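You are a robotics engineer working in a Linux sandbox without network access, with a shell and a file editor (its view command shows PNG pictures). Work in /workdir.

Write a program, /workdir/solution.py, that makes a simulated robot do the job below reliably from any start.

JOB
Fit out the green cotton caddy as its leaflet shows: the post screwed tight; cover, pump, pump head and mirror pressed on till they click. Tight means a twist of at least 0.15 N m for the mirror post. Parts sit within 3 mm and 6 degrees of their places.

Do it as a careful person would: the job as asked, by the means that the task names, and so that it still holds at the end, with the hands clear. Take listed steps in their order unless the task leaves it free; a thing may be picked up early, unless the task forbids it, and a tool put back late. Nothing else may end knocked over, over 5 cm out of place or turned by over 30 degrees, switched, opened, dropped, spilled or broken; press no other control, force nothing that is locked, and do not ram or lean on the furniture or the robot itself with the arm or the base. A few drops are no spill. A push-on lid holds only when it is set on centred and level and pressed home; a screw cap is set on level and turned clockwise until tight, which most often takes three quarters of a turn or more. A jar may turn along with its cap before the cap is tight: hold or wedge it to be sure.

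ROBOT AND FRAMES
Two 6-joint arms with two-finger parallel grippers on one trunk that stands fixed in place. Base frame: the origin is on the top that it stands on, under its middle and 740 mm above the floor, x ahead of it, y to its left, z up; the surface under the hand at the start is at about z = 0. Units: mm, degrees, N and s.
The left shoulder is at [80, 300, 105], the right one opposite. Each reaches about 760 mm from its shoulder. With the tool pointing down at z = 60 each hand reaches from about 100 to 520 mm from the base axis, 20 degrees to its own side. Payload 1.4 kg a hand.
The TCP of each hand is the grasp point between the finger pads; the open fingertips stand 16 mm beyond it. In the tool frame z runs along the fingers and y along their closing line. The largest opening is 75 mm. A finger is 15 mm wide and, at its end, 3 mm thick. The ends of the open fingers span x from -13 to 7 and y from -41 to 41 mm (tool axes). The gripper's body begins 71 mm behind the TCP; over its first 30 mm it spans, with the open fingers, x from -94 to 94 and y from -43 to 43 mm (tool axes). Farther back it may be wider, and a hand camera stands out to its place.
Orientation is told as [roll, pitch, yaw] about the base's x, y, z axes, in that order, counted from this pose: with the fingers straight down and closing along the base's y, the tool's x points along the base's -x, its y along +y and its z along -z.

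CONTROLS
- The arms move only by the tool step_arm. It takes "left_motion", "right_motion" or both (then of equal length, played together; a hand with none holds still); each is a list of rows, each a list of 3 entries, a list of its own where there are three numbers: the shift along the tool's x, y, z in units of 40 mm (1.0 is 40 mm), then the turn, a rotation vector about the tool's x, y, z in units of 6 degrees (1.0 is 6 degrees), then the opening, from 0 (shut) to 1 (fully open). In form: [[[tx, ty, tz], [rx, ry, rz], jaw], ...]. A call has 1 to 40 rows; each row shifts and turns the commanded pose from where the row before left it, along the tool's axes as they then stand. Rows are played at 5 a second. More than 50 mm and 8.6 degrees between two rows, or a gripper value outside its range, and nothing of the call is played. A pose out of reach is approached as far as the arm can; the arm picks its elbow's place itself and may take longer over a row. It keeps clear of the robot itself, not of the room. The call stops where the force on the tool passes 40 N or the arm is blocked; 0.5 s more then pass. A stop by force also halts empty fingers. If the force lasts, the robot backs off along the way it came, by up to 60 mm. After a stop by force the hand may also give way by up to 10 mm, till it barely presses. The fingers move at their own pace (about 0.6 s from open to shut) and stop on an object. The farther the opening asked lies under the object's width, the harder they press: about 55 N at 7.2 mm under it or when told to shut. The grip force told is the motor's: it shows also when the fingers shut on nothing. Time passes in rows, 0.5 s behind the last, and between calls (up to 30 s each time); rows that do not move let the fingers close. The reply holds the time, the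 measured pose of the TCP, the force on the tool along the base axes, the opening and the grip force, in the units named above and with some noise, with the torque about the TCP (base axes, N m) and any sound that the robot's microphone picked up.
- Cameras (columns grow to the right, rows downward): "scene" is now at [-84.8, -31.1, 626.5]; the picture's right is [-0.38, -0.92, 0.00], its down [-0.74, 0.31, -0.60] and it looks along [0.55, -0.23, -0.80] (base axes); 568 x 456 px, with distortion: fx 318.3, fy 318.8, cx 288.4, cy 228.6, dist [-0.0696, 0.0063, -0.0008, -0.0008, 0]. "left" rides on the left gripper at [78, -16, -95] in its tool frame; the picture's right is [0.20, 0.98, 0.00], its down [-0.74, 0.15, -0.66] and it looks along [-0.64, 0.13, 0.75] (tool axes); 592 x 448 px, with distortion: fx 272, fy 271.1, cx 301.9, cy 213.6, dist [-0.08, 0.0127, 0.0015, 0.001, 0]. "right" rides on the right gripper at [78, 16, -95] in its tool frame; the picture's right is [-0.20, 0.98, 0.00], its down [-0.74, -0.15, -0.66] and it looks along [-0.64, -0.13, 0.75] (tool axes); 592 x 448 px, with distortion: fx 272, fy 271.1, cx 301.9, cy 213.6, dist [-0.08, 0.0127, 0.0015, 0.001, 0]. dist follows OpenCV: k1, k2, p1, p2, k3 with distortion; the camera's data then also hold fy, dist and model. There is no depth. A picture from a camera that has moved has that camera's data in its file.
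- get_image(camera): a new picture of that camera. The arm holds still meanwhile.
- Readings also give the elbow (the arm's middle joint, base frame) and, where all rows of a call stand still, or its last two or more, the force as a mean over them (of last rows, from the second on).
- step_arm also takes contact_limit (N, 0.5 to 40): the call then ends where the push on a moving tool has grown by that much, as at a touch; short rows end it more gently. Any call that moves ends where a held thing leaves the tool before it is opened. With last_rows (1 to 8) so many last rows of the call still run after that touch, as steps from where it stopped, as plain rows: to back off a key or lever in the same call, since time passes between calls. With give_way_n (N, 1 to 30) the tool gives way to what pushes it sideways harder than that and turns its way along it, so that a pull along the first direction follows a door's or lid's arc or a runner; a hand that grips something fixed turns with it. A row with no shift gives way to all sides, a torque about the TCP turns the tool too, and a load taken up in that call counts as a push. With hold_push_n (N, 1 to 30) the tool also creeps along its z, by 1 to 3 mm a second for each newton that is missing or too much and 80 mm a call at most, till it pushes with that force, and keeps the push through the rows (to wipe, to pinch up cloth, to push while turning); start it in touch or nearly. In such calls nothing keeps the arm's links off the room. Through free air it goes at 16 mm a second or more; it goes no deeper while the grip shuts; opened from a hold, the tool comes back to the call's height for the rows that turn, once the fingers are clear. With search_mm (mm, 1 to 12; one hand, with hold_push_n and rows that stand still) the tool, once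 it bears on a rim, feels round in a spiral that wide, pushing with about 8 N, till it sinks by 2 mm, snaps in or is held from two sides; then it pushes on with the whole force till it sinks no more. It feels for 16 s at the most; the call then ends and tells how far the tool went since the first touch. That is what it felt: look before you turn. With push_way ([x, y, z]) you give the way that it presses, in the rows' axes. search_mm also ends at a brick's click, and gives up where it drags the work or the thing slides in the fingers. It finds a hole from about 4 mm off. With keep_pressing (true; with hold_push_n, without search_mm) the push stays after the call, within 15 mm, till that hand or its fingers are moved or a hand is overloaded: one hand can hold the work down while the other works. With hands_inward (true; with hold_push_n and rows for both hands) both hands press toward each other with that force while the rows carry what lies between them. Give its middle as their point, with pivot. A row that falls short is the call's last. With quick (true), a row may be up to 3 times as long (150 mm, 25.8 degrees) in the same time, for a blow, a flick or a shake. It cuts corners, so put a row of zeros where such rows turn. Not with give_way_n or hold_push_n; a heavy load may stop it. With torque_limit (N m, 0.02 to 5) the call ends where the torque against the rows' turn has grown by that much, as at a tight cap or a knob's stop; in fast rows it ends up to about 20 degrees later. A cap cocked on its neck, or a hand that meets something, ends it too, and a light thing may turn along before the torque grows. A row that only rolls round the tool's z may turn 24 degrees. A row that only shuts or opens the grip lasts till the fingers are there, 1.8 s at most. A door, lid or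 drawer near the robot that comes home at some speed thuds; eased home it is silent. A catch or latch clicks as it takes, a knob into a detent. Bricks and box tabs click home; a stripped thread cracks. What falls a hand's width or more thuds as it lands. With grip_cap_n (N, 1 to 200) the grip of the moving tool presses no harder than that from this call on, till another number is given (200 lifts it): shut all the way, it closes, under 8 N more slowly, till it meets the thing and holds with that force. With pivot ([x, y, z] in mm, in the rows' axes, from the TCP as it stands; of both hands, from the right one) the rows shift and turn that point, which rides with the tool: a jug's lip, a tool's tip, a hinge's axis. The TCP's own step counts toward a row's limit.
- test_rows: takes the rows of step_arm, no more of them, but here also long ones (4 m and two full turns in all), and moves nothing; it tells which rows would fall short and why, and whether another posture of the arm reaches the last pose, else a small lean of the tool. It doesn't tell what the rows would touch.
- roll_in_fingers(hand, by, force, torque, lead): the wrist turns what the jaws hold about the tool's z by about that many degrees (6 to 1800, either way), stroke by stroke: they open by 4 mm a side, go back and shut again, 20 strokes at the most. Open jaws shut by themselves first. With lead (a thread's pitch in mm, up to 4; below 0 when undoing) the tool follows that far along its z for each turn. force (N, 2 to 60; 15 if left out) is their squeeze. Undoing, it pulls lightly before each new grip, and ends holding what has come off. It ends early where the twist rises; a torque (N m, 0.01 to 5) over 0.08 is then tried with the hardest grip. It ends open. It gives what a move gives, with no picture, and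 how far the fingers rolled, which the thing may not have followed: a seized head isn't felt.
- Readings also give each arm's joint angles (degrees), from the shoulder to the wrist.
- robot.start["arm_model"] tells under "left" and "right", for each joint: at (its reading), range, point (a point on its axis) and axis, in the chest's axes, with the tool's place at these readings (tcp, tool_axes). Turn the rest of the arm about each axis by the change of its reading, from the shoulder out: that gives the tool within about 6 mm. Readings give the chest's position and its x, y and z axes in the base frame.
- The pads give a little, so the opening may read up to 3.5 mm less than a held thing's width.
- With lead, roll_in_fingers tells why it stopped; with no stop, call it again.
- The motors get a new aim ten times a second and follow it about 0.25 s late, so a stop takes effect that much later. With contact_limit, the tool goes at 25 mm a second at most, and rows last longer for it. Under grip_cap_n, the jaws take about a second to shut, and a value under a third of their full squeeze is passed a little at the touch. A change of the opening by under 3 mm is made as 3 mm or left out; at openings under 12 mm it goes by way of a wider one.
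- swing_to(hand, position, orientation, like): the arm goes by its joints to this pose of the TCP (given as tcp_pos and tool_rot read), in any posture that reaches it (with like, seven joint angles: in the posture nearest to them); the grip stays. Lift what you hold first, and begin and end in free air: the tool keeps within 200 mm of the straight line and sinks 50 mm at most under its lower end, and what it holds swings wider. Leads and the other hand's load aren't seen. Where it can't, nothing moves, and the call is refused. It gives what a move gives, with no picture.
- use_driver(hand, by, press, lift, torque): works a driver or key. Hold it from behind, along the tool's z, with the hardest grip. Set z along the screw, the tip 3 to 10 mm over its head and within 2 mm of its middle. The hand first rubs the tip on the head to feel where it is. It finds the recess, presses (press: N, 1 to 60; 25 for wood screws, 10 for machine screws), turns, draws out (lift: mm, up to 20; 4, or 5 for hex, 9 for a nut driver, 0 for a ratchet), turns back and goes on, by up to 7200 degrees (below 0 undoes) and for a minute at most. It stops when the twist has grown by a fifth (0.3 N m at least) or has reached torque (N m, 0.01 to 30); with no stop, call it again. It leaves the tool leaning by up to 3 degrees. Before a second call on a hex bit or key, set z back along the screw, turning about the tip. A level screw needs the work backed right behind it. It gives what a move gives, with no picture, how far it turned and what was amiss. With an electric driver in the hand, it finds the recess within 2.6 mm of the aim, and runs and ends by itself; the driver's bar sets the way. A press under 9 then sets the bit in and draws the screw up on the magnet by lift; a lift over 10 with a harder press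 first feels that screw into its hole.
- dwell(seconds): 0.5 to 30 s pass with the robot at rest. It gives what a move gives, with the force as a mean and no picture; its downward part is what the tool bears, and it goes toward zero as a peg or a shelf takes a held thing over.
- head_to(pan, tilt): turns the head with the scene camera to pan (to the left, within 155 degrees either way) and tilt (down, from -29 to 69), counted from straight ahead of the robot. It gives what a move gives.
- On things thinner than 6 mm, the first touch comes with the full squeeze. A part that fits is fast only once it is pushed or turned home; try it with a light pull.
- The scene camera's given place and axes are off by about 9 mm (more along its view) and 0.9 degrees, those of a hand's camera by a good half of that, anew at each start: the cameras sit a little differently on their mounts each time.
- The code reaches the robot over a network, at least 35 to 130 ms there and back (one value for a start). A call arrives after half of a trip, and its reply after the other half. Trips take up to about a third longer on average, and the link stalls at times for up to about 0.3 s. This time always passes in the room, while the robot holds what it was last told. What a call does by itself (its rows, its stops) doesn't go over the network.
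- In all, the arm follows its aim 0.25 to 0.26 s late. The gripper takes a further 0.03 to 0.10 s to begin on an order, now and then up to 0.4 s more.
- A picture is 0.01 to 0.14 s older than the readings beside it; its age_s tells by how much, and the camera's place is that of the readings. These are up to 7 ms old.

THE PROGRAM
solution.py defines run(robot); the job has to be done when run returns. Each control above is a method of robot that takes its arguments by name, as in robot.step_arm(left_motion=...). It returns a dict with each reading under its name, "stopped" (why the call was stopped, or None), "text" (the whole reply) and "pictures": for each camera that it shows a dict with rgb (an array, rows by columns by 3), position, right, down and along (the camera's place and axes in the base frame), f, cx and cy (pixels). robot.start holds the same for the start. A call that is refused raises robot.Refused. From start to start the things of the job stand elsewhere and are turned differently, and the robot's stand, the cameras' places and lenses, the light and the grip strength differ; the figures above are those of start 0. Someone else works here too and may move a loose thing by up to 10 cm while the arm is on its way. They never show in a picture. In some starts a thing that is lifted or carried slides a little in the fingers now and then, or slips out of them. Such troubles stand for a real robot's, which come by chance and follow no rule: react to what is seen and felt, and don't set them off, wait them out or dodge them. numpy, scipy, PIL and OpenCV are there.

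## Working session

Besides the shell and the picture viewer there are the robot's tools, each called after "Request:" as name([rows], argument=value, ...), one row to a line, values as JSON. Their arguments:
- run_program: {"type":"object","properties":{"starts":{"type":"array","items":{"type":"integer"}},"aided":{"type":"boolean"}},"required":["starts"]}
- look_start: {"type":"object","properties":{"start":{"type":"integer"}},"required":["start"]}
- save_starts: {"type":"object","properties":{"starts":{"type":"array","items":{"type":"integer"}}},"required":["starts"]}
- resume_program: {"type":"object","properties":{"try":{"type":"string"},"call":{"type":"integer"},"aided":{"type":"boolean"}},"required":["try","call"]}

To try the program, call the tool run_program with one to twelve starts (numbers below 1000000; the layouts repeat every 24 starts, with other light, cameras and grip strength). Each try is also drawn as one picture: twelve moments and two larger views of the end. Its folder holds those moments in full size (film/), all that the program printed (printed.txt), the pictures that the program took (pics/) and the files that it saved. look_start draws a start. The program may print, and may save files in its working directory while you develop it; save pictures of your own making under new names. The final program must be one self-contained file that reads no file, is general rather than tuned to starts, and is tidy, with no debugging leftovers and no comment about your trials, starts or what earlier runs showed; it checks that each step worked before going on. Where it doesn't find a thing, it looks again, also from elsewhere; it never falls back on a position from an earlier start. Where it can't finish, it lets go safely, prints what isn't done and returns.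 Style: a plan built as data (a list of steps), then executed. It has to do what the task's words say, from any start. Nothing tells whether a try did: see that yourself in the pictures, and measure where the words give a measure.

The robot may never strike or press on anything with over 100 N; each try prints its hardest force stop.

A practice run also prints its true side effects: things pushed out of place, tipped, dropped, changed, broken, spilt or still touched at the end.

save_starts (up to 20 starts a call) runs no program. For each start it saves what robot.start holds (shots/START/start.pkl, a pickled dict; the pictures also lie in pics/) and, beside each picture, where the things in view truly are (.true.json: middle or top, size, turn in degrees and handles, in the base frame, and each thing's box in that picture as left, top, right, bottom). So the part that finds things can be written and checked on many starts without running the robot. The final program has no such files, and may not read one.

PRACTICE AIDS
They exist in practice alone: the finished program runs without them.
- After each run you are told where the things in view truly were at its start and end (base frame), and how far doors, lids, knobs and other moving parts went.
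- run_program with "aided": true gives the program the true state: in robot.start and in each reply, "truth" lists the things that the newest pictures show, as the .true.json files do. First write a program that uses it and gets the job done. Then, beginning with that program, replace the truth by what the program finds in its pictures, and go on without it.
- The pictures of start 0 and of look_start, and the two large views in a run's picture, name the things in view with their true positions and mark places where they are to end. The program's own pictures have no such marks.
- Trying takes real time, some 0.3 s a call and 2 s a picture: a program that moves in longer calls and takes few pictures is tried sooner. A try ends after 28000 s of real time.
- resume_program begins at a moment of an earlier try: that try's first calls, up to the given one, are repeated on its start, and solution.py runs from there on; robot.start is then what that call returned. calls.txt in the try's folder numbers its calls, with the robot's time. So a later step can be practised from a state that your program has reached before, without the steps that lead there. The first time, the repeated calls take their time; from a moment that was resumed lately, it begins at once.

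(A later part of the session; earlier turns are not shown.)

View /workdir/v/a.png

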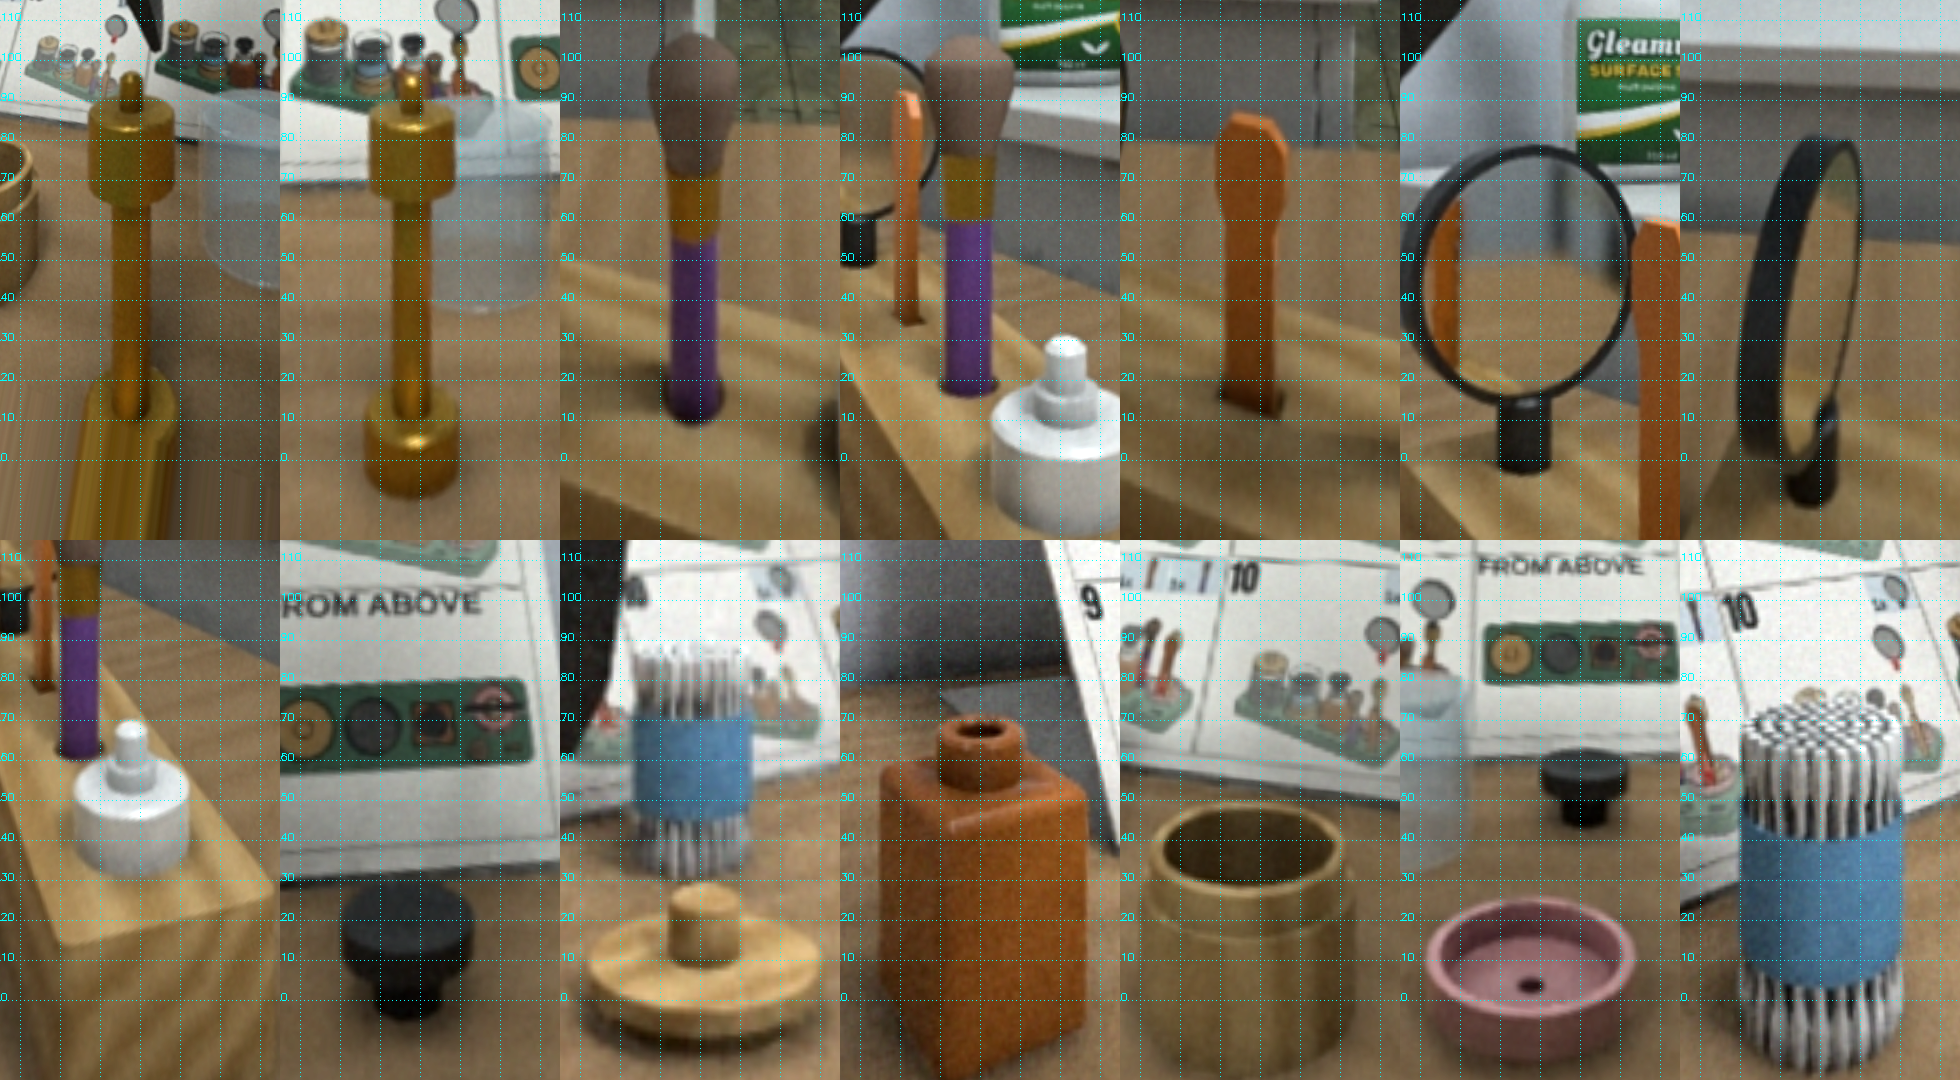

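```bash
cd /workdir && ls . dev runs v | head -150 && wc -l dev/*.py && cat dev/base.py dev/vis0.py dev/explore_head.py
```

```text
.:
dev
pics
runs
shots
solution.py
start0
v

dev:
a4.py
armfit.py
armfit2.py
armfit3.py
armfit4.py
base.py
bill.py
cadfit.py
cal.pkl
carve.py
e1.py
e2.py
e3.py
e4.py
explore_head.py
fing.py
mkviews.py
sheet.py
views.pkl
vis0.py

runs:
002_start1
003_start0
004_start0
005_start2
006_start2
006_start3
007_start0
007_start3
007_start7
007_start9

v:
a.png
b.png
   15 dev/a4.py
   22 dev/armfit.py
   47 dev/armfit2.py
   38 dev/armfit3.py
   23 dev/armfit4.py
   44 dev/base.py
   11 dev/bill.py
   89 dev/cadfit.py
   36 dev/carve.py
   13 dev/e1.py
   32 dev/e2.py
   43 dev/e3.py
   20 dev/e4.py
   26 dev/explore_head.py
   51 dev/fing.py
   17 dev/mkviews.py
   11 dev/sheet.py
   17 dev/vis0.py
  555 total
import numpy as np, cv2, pickle, time
from scipy.spatial.transform import Rotation as Rot
R0=np.diag([-1.,1.,-1.])
def rpy2R(r): return Rot.from_euler('xyz',r,degrees=True).as_matrix()@R0
def R2rpy(R): return Rot.from_matrix(R@R0).as_euler('xyz',degrees=True)
def rv(v): return Rot.from_rotvec(v,degrees=True).as_matrix()
def lg(R): return Rot.from_matrix(R).as_rotvec(degrees=True)
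def Rz(a): return rv([0,0,a])
def toolR(yaw,tilt=0): return Rz(yaw)@rv([0,-tilt,0])@R0
class Kin:
    def __init__(s,start,h):
        m=start['arm_model'][h]; k=[0,1,3,4,5,6]
        c=np.array(start['chest position'])
        s.at=np.array(m['at'])[k]; s.rng=np.array(m['range'])[k]
        s.pt=np.array(m['point'])[k]+c; s.ax=np.array(m['axis'])[k]; s.ax/=np.linalg.norm(s.ax,axis=1)[:,None]
        s.tcp=np.array(m['tcp'])+c; u,_,v=np.linalg.svd(np.array(m['tool_axes']).T); s.R=u@v
    def fk(s,q,jac=False):
        R=np.eye(3);t=np.zeros(3);A=[];P=[]
        for i in range(6):
            A.append(R@s.ax[i]);P.append(R@s.pt[i]+t)
            Ri=cv2.Rodrigues(s.ax[i]*np.radians(q[i]-s.at[i]))[0]
            t=t+R@(s.pt[i]-Ri@s.pt[i]);R=R@Ri
        p=R@s.tcp+t
        if not jac: return p,R@s.R
        A=np.array(A);P=np.array(P)
        return p,R@s.R,np.vstack([np.cross(A,p-P).T*np.pi/180,A.T]),A,P
    def ik(s,p,R,q=None):
        if q is None:
            q=s.at.copy(); az=np.degrees(np.arctan2(p[1]-s.pt[0][1],p[0]-s.pt[0][0]))
            q=np.array([az*s.ax[0][2],25,80,70,90,0.])
        for _ in range(60):
            pp,RR,J,_,_=s.fk(q,True)
            e=np.r_[p-pp,lg(R@RR.T)]
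            if abs(e).max()<.01:break
            d=np.linalg.solve(J.T@J+1e-3*np.eye(6),J.T@e)
            q=q+d*min(1,20/abs(d).max()); q[2]=max(q[2],1)
        m=np.minimum(q-s.rng[:,0],s.rng[:,1]-q)
        return q,(m.min() if abs(e).max()<.5 else -99)
def ray(pic,uv):
    K=np.array([[pic['f'],0,pic['cx']],[0,pic.get('fy',pic['f']),pic['cy']],[0,0,1]])
    x=cv2.undistortPoints(np.array(uv,float).reshape(-1,1,2),K,np.array(pic['dist'],float)).reshape(-1,2)
    return np.c_[x,np.ones(len(x))]@np.array([pic['right'],pic['down'],pic['along']])
def onplane(pic,uv,z=0):
    d=ray(pic,uv);p=np.array(pic['position']);return p+d*((z-p[2])/d[:,2])[:,None]
from base import *
from scipy.optimize import least_squares
def camT(pic):
    T=np.eye(4);M=np.array([pic['right'],pic['down'],pic['along']]).T;u,_,v=np.linalg.svd(M);T[:3,:3]=u@v;T[:3,3]=pic['position'];return T
def mk(R,p):
    T=np.eye(4);T[:3,:3]=R;T[:3,3]=p;return T
def ex(d): return mk(rv(d[3:6]),d[:3])
def ln(T): return np.r_[T[:3,3],lg(T[:3,:3])]
inv=np.linalg.inv
def tf(T,P): return P@T[:3,:3].T+T[:3,3]
def proj(pic,X):
    z=np.maximum(X[...,2],1);x=X[...,0]/z;y=X[...,1]/z;r=np.minimum(x*x+y*y,3);k1,k2,p1,p2,_=pic['dist'];g=1+k1*r+k2*r*r
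    return np.stack([pic['f']*(x*g+2*p1*x*y+p2*(r+2*x*x))+pic['cx'],pic['fy']*(y*g+p1*(r+2*y*y)+2*p2*x*y)+pic['cy']],-1)
def samp(im,uv):
    s=uv.shape[:-1];u=uv.reshape(-1,2).astype(np.float32);n=len(u);u=np.vstack([u,np.zeros((-n%512,2),np.float32)]).reshape(-1,512,2)
    o=cv2.remap(im,u,None,cv2.INTER_LINEAR,borderMode=cv2.BORDER_REPLICATE)
    return o.reshape((-1,)+im.shape[2:])[:n].reshape(s+im.shape[2:])
LOG=[];OUT=open('out.txt','w')
class Arm:
    def __init__(s,robot,h):
        s.r=robot;s.h=h;s.k=Kin(robot.start,h);s.rd=robot.start;s.jaw=1.
        s.cp,s.cR=s.pose()
    def pose(s): return np.array(s.rd[s.h+'_tcp_pos']),rpy2R(s.rd[s.h+'_tool_rot'])
    def rows(s,p,R,jaw=None,mm=30,deg=7,rest=0):
        if jaw is not None:s.jaw=jaw
        p=np.array(p,float)
        w=lg(s.cR.T@R);n=int(max(1,np.ceil(np.linalg.norm(p-s.cp)/mm),np.ceil(np.linalg.norm(w)/deg)))
        out=[];Rr=s.cR
        for i in range(n):
            out.append([list(Rr.T@(p-s.cp)/n/40),list(w/n/6),s.jaw]);Rr=Rr@rv(w/n)
        s.cp,s.cR=p,R
        return out+[[[0,0,0],[0,0,0],s.jaw]]*rest
    def play(s,rows,**k):
        s.rd=s.r.step_arm(**{s.h+'_motion':rows},**k)
        p,R=s.pose()
        print(s.h,'t',s.rd['t'],'cmd',s.cp.round(1),'err',(p-s.cp).round(1),lg(R@s.cR.T).round(1),'F',s.rd[s.h+'_ft_force'],'w',s.rd[s.h+'_width'],s.rd['stopped'],list(s.rd['pictures']),file=OUT,flush=True)
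        return s.rd
    def go(s,p,R,jaw=None,mm=30,deg=7,rest=0,**k):
        q,m=s.k.ik(np.array(p,float),R)
        if m<0: print('UNREACH',p,q.round(),m)
        return s.play(s.rows(p,R,jaw,mm,deg,rest),**k)
    def snap(s,tag='',cam=None):
        rd=s.r.get_image(camera=cam or s.h);rd['tag']=tag;rd['cmd']=(s.cp,s.cR);LOG.append(rd);return rd
```

```bash
cd /workdir && cat dev/cadfit.py dev/armfit2.py dev/armfit4.py dev/fing.py dev/e3.py dev/sheet.py
```

```text
from vis0 import *
G0=dict(H=16.3,rc=13.,tx=-96.9,tr=29.8,px=-27.9,pr=27.76,bx=34.1,bw=20.8,hx=79.2,hy=-28.,hr=6.05,lx=114.2,ly=-28.,lw=6.97,lh=2.3,tf=3.9,pf=3.9,bf=4.,wy=-.1,Ht=17.1,tw=43.,bw2=42.7)
def circ(x,y,r,z,n):
    a=np.arange(n)*2*np.pi/n;N=np.c_[np.cos(a),np.sin(a),0*a];return N*r+[x,y,z],N
def rect(x,y,w,h,z,nw,nh,rc=0,trim=1.5):
    P=[];N=[]
    for s in(1,-1):
        P.append(np.c_[x+np.linspace(-1,1,nw)*(w-rc-trim),np.full(nw,y+s*h),np.full(nw,z)]);N.append(np.tile([0,s,0],(nw,1)))
        P.append(np.c_[np.full(nh,x+s*w),y+np.linspace(-1,1,nh)*(h-rc-trim),np.full(nh,z)]);N.append(np.tile([s,0,0],(nh,1)))
    if rc:
        p,n=circ(0,0,rc,z,20);k=(abs(n[:,:2])>.1).all(1);P.append(p[k]+np.sign(n[k])*[w-rc,h-rc,0]+[x,y,0]);N.append(n[k])
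    return np.vstack(P),np.vstack(N)
def model(g):
    H=g['H'];y=g['wy']
    return dict(top=rect(0,0,135,g['tw'],g['Ht'],60,18,g['rc']),bot=rect(0,0,135,g['bw2'],0,40,12,g['rc']),
      tube=circ(g['tx'],y,g['tr'],H,48),pot=circ(g['px'],y,g['pr'],H,48),sq=rect(g['bx'],y,g['bw'],g['bw'],H,10,10),
      hole=circ(g['hx'],g['hy'],g['hr'],H,14),slot=rect(g['lx'],g['ly'],g['lw'],g['lh'],H,5,2),
      tubef=circ(g['tx'],y,g['tr'],g['tf'],48),potf=circ(g['px'],y,g['pr'],g['pf'],48),sqf=rect(g['bx'],y,g['bw'],g['bw'],g['bf'],10,10))
def flat(g):
    m=model(g);P=np.vstack([v[0] for v in m.values()]);N=np.vstack([v[1] for v in m.values()]);K=np.concatenate([[k]*len(v[0]) for k,v in m.items()]);return P,N,K
def feats(pic):
    if 'F' not in pic:
        im=cv2.GaussianBlur(pic['rgb'].astype(np.float32),(0,0),.7)+6
        Y=im@np.float32([.3,.59,.11]);gr=(im[...,1]-im[...,0])
        pic['F']=np.dstack([Y,gr,im[...,2]-Y,gr/Y])
    return pic['F']
def visible(pic,T,P,N,K):
    C=inv(T)[:3,3];V=C-P;V/=np.linalg.norm(V,axis=1)[:,None];f=(V*N).sum(1)
    ok=np.ones(len(P),bool)
    ok[(K=='bot')&(f<.2)]=0;ok[(K=='top')&(f>-.0)&(f<.2)]=0
    ok[np.isin(K,['tubef','potf','sqf'])&(f>-.3)]=0
    ok[np.isin(K,['tube','pot','sq'])&(f<0)&(f>-.2)]=0
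    uv=proj(pic,tf(T,P));ok&=(uv>6).all(1)&(uv<[586,442]).all(1)
    return ok,f
def measure(pic,T,P,N,K,reach,coarse=False):
    F=feats(pic);ok,f=visible(pic,T,P,N,K)
    Tn=np.cross(N,[0,0,1.]);uv=proj(pic,tf(T,P));t=proj(pic,tf(T,P+Tn*.5))-uv;t/=np.linalg.norm(t,axis=1)[:,None]
    n=t[:,::-1]*[1,-1];n*=np.sign(((proj(pic,tf(T,P+N*.5))-uv)*n).sum(1))[:,None]
    s=np.arange(-reach-1,reach+1.01,.5)
    S=sum(samp(F,uv[:,None]+s[None,:,None]*n[:,None]+k*t[:,None]) for k in(-1.5,0,1.5))/3
    D=(S[:,2:]-S[:,:-2]);s=s[1:-1];Y=S[:,1:-1,0];gn=S[:,1:-1,3]
    sil=(K=='bot')|((K=='top')&(f<0));fl=np.isin(K,['tubef','potf','sqf'])
    sc=np.where(sil[:,None],-D[...,1]*(gn>-.25),D[...,0]*np.where(fl|(K=='top'),-1,1)[:,None]*(gn>.15))
    if coarse: ok&=sil
    i=np.argmax(sc[:,1:-1]*np.exp(-.5*(s[1:-1]/reach)**2),1)+1;r=np.arange(len(P));a,b,c=sc[r,i-1],sc[r,i],sc[r,i+1]
    off=s[i]+.5*np.clip(.5*(a-c)/np.minimum(a-2*b+c,-1e-6),-1,1)
    j=np.clip(i+1-5,0,S.shape[1]-1);j2=np.clip(i+1+5,0,S.shape[1]-1)
    ok&=(b>1.2)&(b>=a)&(b>=c)&(S[r,j,3]>.12)&np.where(sil,S[r,j2,3]<-.05,S[r,j2,3]>.12)
    return ok,uv+off[:,None]*n,n,f
def fit(pic,T,g,reaches=(30,20,10,5,3,2)):
    P,N,K=flat(g)
    for reach in reaches:
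        ok,q,n,f=measure(pic,T,P,N,K,reach,reach>8)
        for it in range(5):
            res=lambda d:((proj(pic,tf(T@ex(d),P[ok]))-q[ok])*n[ok]).sum(1)
            r=res(np.zeros(6));J=np.array([(res(e*1e-3)-r)/1e-3 for e in np.eye(6)]).T
            w=1/(1+(r/max(.5,reach/2/(it+1)))**2)
            T=T@ex(-np.linalg.solve(J.T@(J*w[:,None])+np.diag([.01]*3+[.3]*3)*(reach>8)+1e-6*np.eye(6),J.T@(w*r)))
    return T,ok,q,n,r,f
if __name__=='__main__':
    import sys
    from sheet import *
    D=pickle.load(open(sys.argv[1]+'/log.pkl','rb'));c=[t for t in D['start']['truth'] if t['name']=='caddy base'][0]
    W=mk(Rz(c['yaw']),c['centre'][:2]+[0]);pics=[list(l['pictures'].values())[0] for l in D['log']]
    g=dict(G0);Ts=[inv(camT(p))@W for p in pics];keys=list(g)
    for rnd in range(6):
        out=[fit(p,T,g,(30,30,20,10,5,3,2) if rnd==0 else (4,3,2)) for p,T in zip(pics,Ts)];Ts=[o[0] for o in out]
        A=0;b=0;P,N,K=flat(g);dP=[(flat({**g,k:g[k]+1e-3})[0]-P)/1e-3 for k in keys]
        for p,(T,ok,q,n,r,f) in zip(pics,out):
            if ok.sum()<120:continue
            res=lambda T,P:((proj(p,tf(T,P[ok]))-q[ok])*n[ok]).sum(1);r=res(T,P)
            Jp=np.array([(res(T@ex(e*1e-3),P)-r)/1e-3 for e in np.eye(6)]).T;Jg=np.array([(res(T,P+d*1e-3)-r)/1e-3 for d in dP]).T
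            w=np.sqrt(1/(1+(r/.5)**2))[:,None];Jp*=w;Jg*=w;Jg-=Jp@np.linalg.lstsq(Jp,Jg,rcond=None)[0];A=A+Jg.T@Jg;b=b+Jg.T@(r*w[:,0])
        d=-np.linalg.solve(A+.1*np.eye(len(keys)),b)
        for k,x in zip(keys,d):g[k]+=x
        print({k:round(float(v),2) for k,v in g.items()})
    print([(int(o[1].sum()),round(float(np.median(abs(o[4]))),2)) for o in out])
    for k in np.unique(K):
        for nm,sg in(('far',-1),('near',1)):
            rr=np.concatenate([o[4][(K[o[1]]==k)&(o[5][o[1]]*sg>0)] for o in out])
            if len(rr):print(k,nm,len(rr),np.median(rr).round(2),np.median(abs(rr-np.median(rr))).round(2),end=' | ')
    ims=[]
    for p,o in list(zip(pics,out))[::14]:
        im=cv2.resize(p['rgb'][:300,:,::-1],None,fx=1.5,fy=1.5)
        for u,k in zip(proj(p,tf(o[0],P)),o[1]):
            if k:cv2.circle(im,tuple(((u+.5)*1.5).astype(int)),1,(0,0,255),-1)
        ims.append(im)
    sheet(ims[:6],['']*6,2,'v/a.png')
    pickle.dump(Ts,open(sys.argv[1]+'/Ts.pkl','wb'))
from armfit import *
np.set_printoptions(precision=2,suppress=True,linewidth=200)
def grav(k,q):
    p,R,J,A,P=k.fk(q,True)
    # point masses: (position, kg, last joint that carries it)
    M=[((P[1]+P[2])/2,1.4,1),((P[2]+P[3])/2,1.0,2),(P[3]*.5+P[4]*.5,.45,3),(P[4]*.5+P[5]*.5,.4,4),(p+R@[-40,0,-85],.7,5)]
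    return np.array([sum(np.cross(x-P[j],[0,0,-9.81*m])@A[j] for x,m,l in M if l>=j) for j in range(6)])/1000
def prep(k,S):
    M=np.mean([ln(inv(s['tool'])@s['cam']) for s in S],0);M=ex(M)
    for s in S:
        T=s['cam']@inv(M);s['qq']=k.ik(T[:3,3],T[:3,:3],s['q'])[0];s['g']=grav(k,s['qq']);s['dq']=s['qq']-s['qc']
    return M
def run(k,S,M,use,verbose=False):
    sizes=dict(off=6,mount=6,W=3,comp=6,play=6,base=3,fr=6,gain=6,link=9,s1=6,c1=6,gp=6);sig=dict(off=3,mount=np.array([4,4,4,.6,.6,.6]),W=.4,comp=1,play=1,base=np.array([3,1,1]),fr=1,gain=.02,link=2,s1=2,c1=2,gp=1)
    def un(x):
        o={};i=0
        for n,m in sizes.items():
            if n in use:o[n]=x[i:i+m];i+=m
            else:o[n]=np.zeros(m)
        return o
    def res(x,raw=False):
        o=un(x);r=[];C=np.array([280,-55,0]);Wd=mk(Rz(o['W'][2]),C+np.r_[o['W'][:2],0])@mk(np.eye(3),-C)
        B=mk(rv([*o['base'][1:],0]),k.pt[0]+[0,0,o['base'][0]])@mk(np.eye(3),-k.pt[0]);MM=M@ex(o['mount']);l=o['link']
        for s in S:
            q=s['qq'];qq=q+o['off']+o['comp']*s['g']+o['play']*np.clip(s['dq']/.2,-1,1)+o['fr']*s['dq']+o['gain']*(q-k.at)+o['s1']*np.sin(np.radians(q))+o['c1']*np.cos(np.radians(q))+o['gp']*np.tanh(s['g']/.03)
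            p,R,J,A,P=k.fk(qq,True)
            p=p+l[0]*(P[2]-P[1])/264+l[1]*(P[3]-P[2])/252+l[2]*(P[4]-P[3])/84+l[3]*A[1]+l[4]*np.cross(A[0],A[1])
            T=Wd@B@mk(R,p)@MM;ref=tf(inv(s['true']),np.array([[280,-55,16.]]))[0]
            r.append(np.r_[tf(T,ref[None])[0]-[280,-55,16],lg(T[:3,:3]@s['true'][:3,:3].T)*4])
        r=np.array(r)
        if raw:return r
        return np.r_[r.ravel(),np.concatenate([o[n]/sig[n]*.3 for n in use])]
    f=least_squares(res,np.zeros(sum(sizes[n] for n in use)),loss='cauchy',f_scale=1.,max_nfev=30);r=res(f.x,True)
    print(use,'sd',np.median(abs(r),0)*1.48/[1,1,1,4,4,4])
    if verbose:
        for n in use:print('   ',n,un(f.x)[n])
    return r
if __name__=='__main__':
  for rn in sys.argv[1:]:
    out,W=load(rn)
    for h,(k,S) in out.items():
        M=prep(k,S);print(rn,h)
        E=np.array([ln(inv(s['cam'])@s['true']) for s in S]);S=[s for s,e in zip(S,E) if abs(e-np.median(E,0))[3:].max()<4]
        b=['off','mount','W']
        run(k,S,M,b,1)
        for e in (['comp'],['comp','play'],['comp','fr'],['comp','base'],['comp','gain'],['comp','link'],['comp','gp']): run(k,S,M,b+e,1 if e==['comp','play'] else 0)
        run(k,S,M,b+['comp','play','base','gain','link','gp'],1)
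from armfit3 import *
import cadfit
def predict(k,S,M,o,comp0=0):
    Q=np.array([s['qq'] for s in S]);G=np.array([s['g'] for s in S]);B=rv([*o['tilt'],0])
    p,R=fkb(k,Q+o['off']+(o['comp']+comp0)*G);p=(p-k.pt[0])@B.T+k.pt[0]+np.r_[o['xy'],o['z']];R=B@R
    return [mk(a,b)@M@ex(o['mount']) for a,b in zip(R,p)]
ALL=[]
import io,contextlib
for rn in sys.argv[1:]:
    out,W=load(rn);D=pickle.load(open(rn+'/log.pkl','rb'))
    for h,(k,S) in out.items():
        M=prep(k,S);pics=[l['pictures'][h] for l in D['log'] if h in l['pictures']]
        E=np.array([ln(inv(s['cam'])@s['true']) for s in S]);S1=[s for s,e in zip(S,E) if abs(e-np.median(E,0))[3:].max()<3]
        with contextlib.redirect_stdout(io.StringIO()): o,_=run(k,S1,M,['off','mount','xy','z','tilt'])
        for s,p,T in zip(S,pics,predict(k,S,M,o)):
            f=cadfit.fit(p,inv(T)@W,cadfit.G0,(8,5,3,2,2));s['true']=W@inv(f[0]);s['n']=f[1].sum();s['pic']=p
        S=[s for s in S if s['n']>170];ALL.append((rn,h,k,S,M,W));print(rn,h,len(S))
        b=['off','mount','xy','z','tilt']
        run(k,S,M,b);run(k,S,M,b+['comp'],1)
        for e in ['gp','scale']: o,_=run(k,S,M,b+['comp',e]);print('              ',o[e]*(100 if e=='scale' else 1))
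for a in ALL:
    for s in a[3]:s['pic'].pop('F')
pickle.dump(ALL,open('dev/cal.pkl','wb'))
from armfit3 import *
from sheet import sheet
import io,contextlib
comp0=np.array([0,.04,0,.3,.9,.2])
ALL=pickle.load(open('dev/cal.pkl','rb'));I=[]
for rn,h,k,S,M,W in ALL:
    with contextlib.redirect_stdout(io.StringIO()):o=run(k,S,M,['off','mount','xy','z','tilt'],1,comp0)[0]
    pic=dict(S[0]['pic']);pic['Y']=np.mean([s['pic']['rgb'].astype(np.float32).mean(2) for s in S],0)
    D=pickle.load(open(rn+'/log.pkl','rb'));views=[(pic,75.)]
    for e in D.get('ex',[]):
        if e['tag']=='jaw' and h in e['pictures'] and e['rd'][h+'_width']<70:
            p=e['pictures'][h];p['Y']=cv2.GaussianBlur(p['rgb'].astype(np.float32).mean(2),(0,0),.7);views.append((p,e['rd'][h+'_width']))
    I.append(dict(n=rn[-6:]+h,M=M@ex(o['mount']),M0=M,views=views,d=np.zeros(6)))
g=dict(t12=3.5,t0=6.,t10=8.,t20=14.,t40=23.,b12=-6.,b0=-17.,b25=-41.,tx=0.,r25=0.)
def curves(g,w):
    P=[];T=[];N=[]
    for s in(1,-1):
        z=np.arange(12,-41,-2.);t=np.interp(-z,[-12,0,10,20,40],[g['t12'],g['t0'],g['t10'],g['t20'],g['t40']]);A=np.c_[z*0+6.5,s*(w/2+t),z]
        z=np.arange(12,-26,-2.);B=np.c_[np.interp(-z,[-12,0,25],[g['b12'],g['b0'],g['b25']]),s*(w/2+0*z),z]
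        C=np.array([[g['tx'],s*(w/2+y),16] for y in(1.,1.5,2.)])
        for X,n in((A,[0,s,0]),(B,[0,-s,0]),(C,[0,0,1])):P.append(X);T.append(np.gradient(X,axis=0));N.append(np.tile(n,(len(X),1)))
    return np.vstack(P),np.vstack(T),np.vstack(N)
def meas(pic,Ti,P,T,N,reach):
    uv=proj(pic,tf(Ti,P));t=proj(pic,tf(Ti,P+T*.1))-uv;t/=np.linalg.norm(t,axis=1)[:,None];n=t[:,::-1]*[1,-1];n*=np.sign(((proj(pic,tf(Ti,P+N*.5))-uv)*n).sum(1))[:,None]
    s=np.arange(-reach-1,reach+1.01,.5);S=samp(pic['Y'],uv[:,None]+s[None,:,None]*n[:,None]);D=S[:,2:]-S[:,:-2];s=s[1:-1]
    i=np.argmax(D[:,1:-1],1)+1;r=np.arange(len(P));a,b,c=D[r,i-1],D[r,i],D[r,i+1];off=s[i]+.5*np.clip(.5*(a-c)/np.minimum(a-2*b+c,-1e-6),-1,1)
    return uv+off[:,None]*n,n,(b>6)&(b>=a)&(b>=c)
keys=list(g)
for reach in(10,6,4,3,3,2):
    Ms=[[meas(p,inv(ex(i['d'])@i['M']),*curves(g,w),reach) for p,w in i['views']] for i in I]
    def res(x):
        gg=dict(zip(keys,x));r=[]
        for j,(i,m) in enumerate(zip(I,Ms)):
            d=x[len(keys)+6*j:][:6]
            for (p,w),(q,n,ok) in zip(i['views'],m):
                P,T,N=curves(gg,w);ok=ok&((w>70)|(abs(N[:,1]*np.sign(P[:,1])+1)>.5))
                r.append(((proj(p,tf(inv(ex(d)@i['M']),P))-q)*n).sum(1)*ok*(1 if w>70 else .5))
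            r.append(d[3:]*[3,3,1])
        return np.concatenate(r)
    f=least_squares(res,np.r_[list(g.values()),np.concatenate([i['d'] for i in I])],loss='soft_l1',f_scale=.3,max_nfev=6);g=dict(zip(keys,f.x))
    for j,i in enumerate(I):i['d']=f.x[len(keys)+6*j:][:6]
    print(reach,np.median(abs(f.fun[f.fun!=0])))
print({k:round(float(v),2) for k,v in g.items()})
for i in I:print(i['n'],i['d'],(ex(i['d'])@i['M'])[:3,3],i['M'][:3,3])
ims=[]
for i in I[:2]:
  for p,w in i['views'][:1]+i['views'][2:3]:
    im=cv2.cvtColor(cv2.resize(p['Y'][130:330,170:430],None,fx=3,fy=3).astype(np.uint8),8)
    for u in proj(p,tf(inv(ex(i['d'])@i['M']),curves(g,w)[0])):cv2.circle(im,tuple(((u+.5-[170,130])*3).astype(int)),1,(0,0,255),-1)
    ims.append(im)
sheet(ims,['']*4,2,'v/a.png',1,1.5)
def run(robot):
    T={t['name']:t for t in robot.start['truth']}
    c=T['caddy base'];C=np.array(c['centre']);rng=np.random.default_rng(int(C[0]))
    R=Arm(robot,'right');L=Arm(robot,'left');EX=[]
    for A in (R,L):
        A.go(A.cp+[0,0,15],A.cR,1)
        A.go(A.cp+[20,0,70],toolR(0,25),1)
    home={R:[330,-380,230],L:[330,380,230]}
    R.go(home[R],toolR(0,25));L.go(home[L],toolR(0,25))
    band=np.array([.3,.65,-.5,.33,.42,.33])*1.3
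    def settle(A,p,M):
        q=A.k.ik(p,M)[0];rows=A.rows(p,M)
        for a in [3,-2.6,2.2,-1.9,1.6,-1.4,1.2,-1,.8,-.6,.4,0]: rows+=A.rows(*A.k.fk(q+a*band),mm=49,deg=8.5)
        return rows
    def shot(A,tag,cam=None):
        rd=A.snap(tag,cam);rd['rd']=dict(A.rd);rd.pop('truth');rd['rd'].pop('truth');return rd
    for A in (R,L):
        n=0;b=A.k.pt[0]
        while n<26:
            p=np.array([rng.uniform(150,500),C[1]+rng.uniform(-250,250),rng.uniform(125,210)])
            if p[1]<-200 and p[2]<165: continue
            if np.hypot(*(p-b)[:2])<200: continue
            az=np.degrees(np.arctan2(*(p-b)[[1,0]]))
            M=Rz(az)@rv([rng.uniform(-20,20),-rng.uniform(0,40),0])@Rz(rng.uniform(-100,100))@R0
            if A.k.ik(p,M)[1]<5: continue
            cam=p+M@[78,0,-95];al=M@[-.64,0,.75];dn=M@[-.75,0,-.64];ri=M[:,1];ok=True
            for s in (-110,110):
                X=C+Rz(c['yaw'])@[s,0,0]-cam;x,y=X@ri/(X@al),X@dn/(X@al)
                if X@al<50 or abs(x)>1.05 or y<-.8 or y>.15: ok=False
            if not ok or cam[2]<160: continue
            keep=A.cp,A.cR
            rows=settle(A,p,M)
            if len(rows)>40 or 'every row' not in robot.test_rows(**{A.h+'_motion':rows})['text']: A.cp,A.cR=keep;continue
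            A.play(rows);shot(A,'cal');n+=1
        for j in (0,.25,.5,1):
            A.go(A.cp,A.cR,j,rest=4);shot(A,'jaw');EX.append(LOG.pop())
        A.go(home[A],toolR(0,25))
    if abs(C[0]-237)<1:
        L.play(settle(L,np.array([300,150,215.]),toolR(-75,45)))
        R.go([330,-200,200],toolR(0,20))
        for yaw,tilt in [(-60,0),(-30,0),(0,0),(30,0),(60,0),(90,0),(120,0),(140,0),(90,30),(90,55),(45,40),(0,35)]:
            p=np.array([310,-20,140 if tilt==0 else 190.]);M=toolR(yaw,tilt);R.go(p,M);R.play(settle(R,p,M));shot(R,'grip','left');EX.append(LOG.pop())
    pickle.dump(dict(log=LOG,ex=EX,start=robot.start),open('log.pkl','wb'))
import sys,pickle,cv2,numpy as np
def sheet(ims,tags,cols,out,scale=1,gain=1.3):
    o=[]
    for im,t in zip(ims,tags):
        im=cv2.resize(im,None,fx=scale,fy=scale,interpolation=cv2.INTER_CUBIC if scale>1 else cv2.INTER_AREA)
        im=np.clip(im*float(gain),0,255).astype(np.uint8).copy()
        cv2.putText(im,t,(3,14),0,.5,(0,255,255),1);o.append(im)
    H=max(i.shape[0] for i in o);W=max(i.shape[1] for i in o)
    o=[cv2.copyMakeBorder(i,0,H-i.shape[0],0,W-i.shape[1],0) for i in o]
    while len(o)%cols:o.append(o[0]*0)
    cv2.imwrite(out,np.vstack([np.hstack(o[i:i+cols]) for i in range(0,len(o),cols)]))
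```

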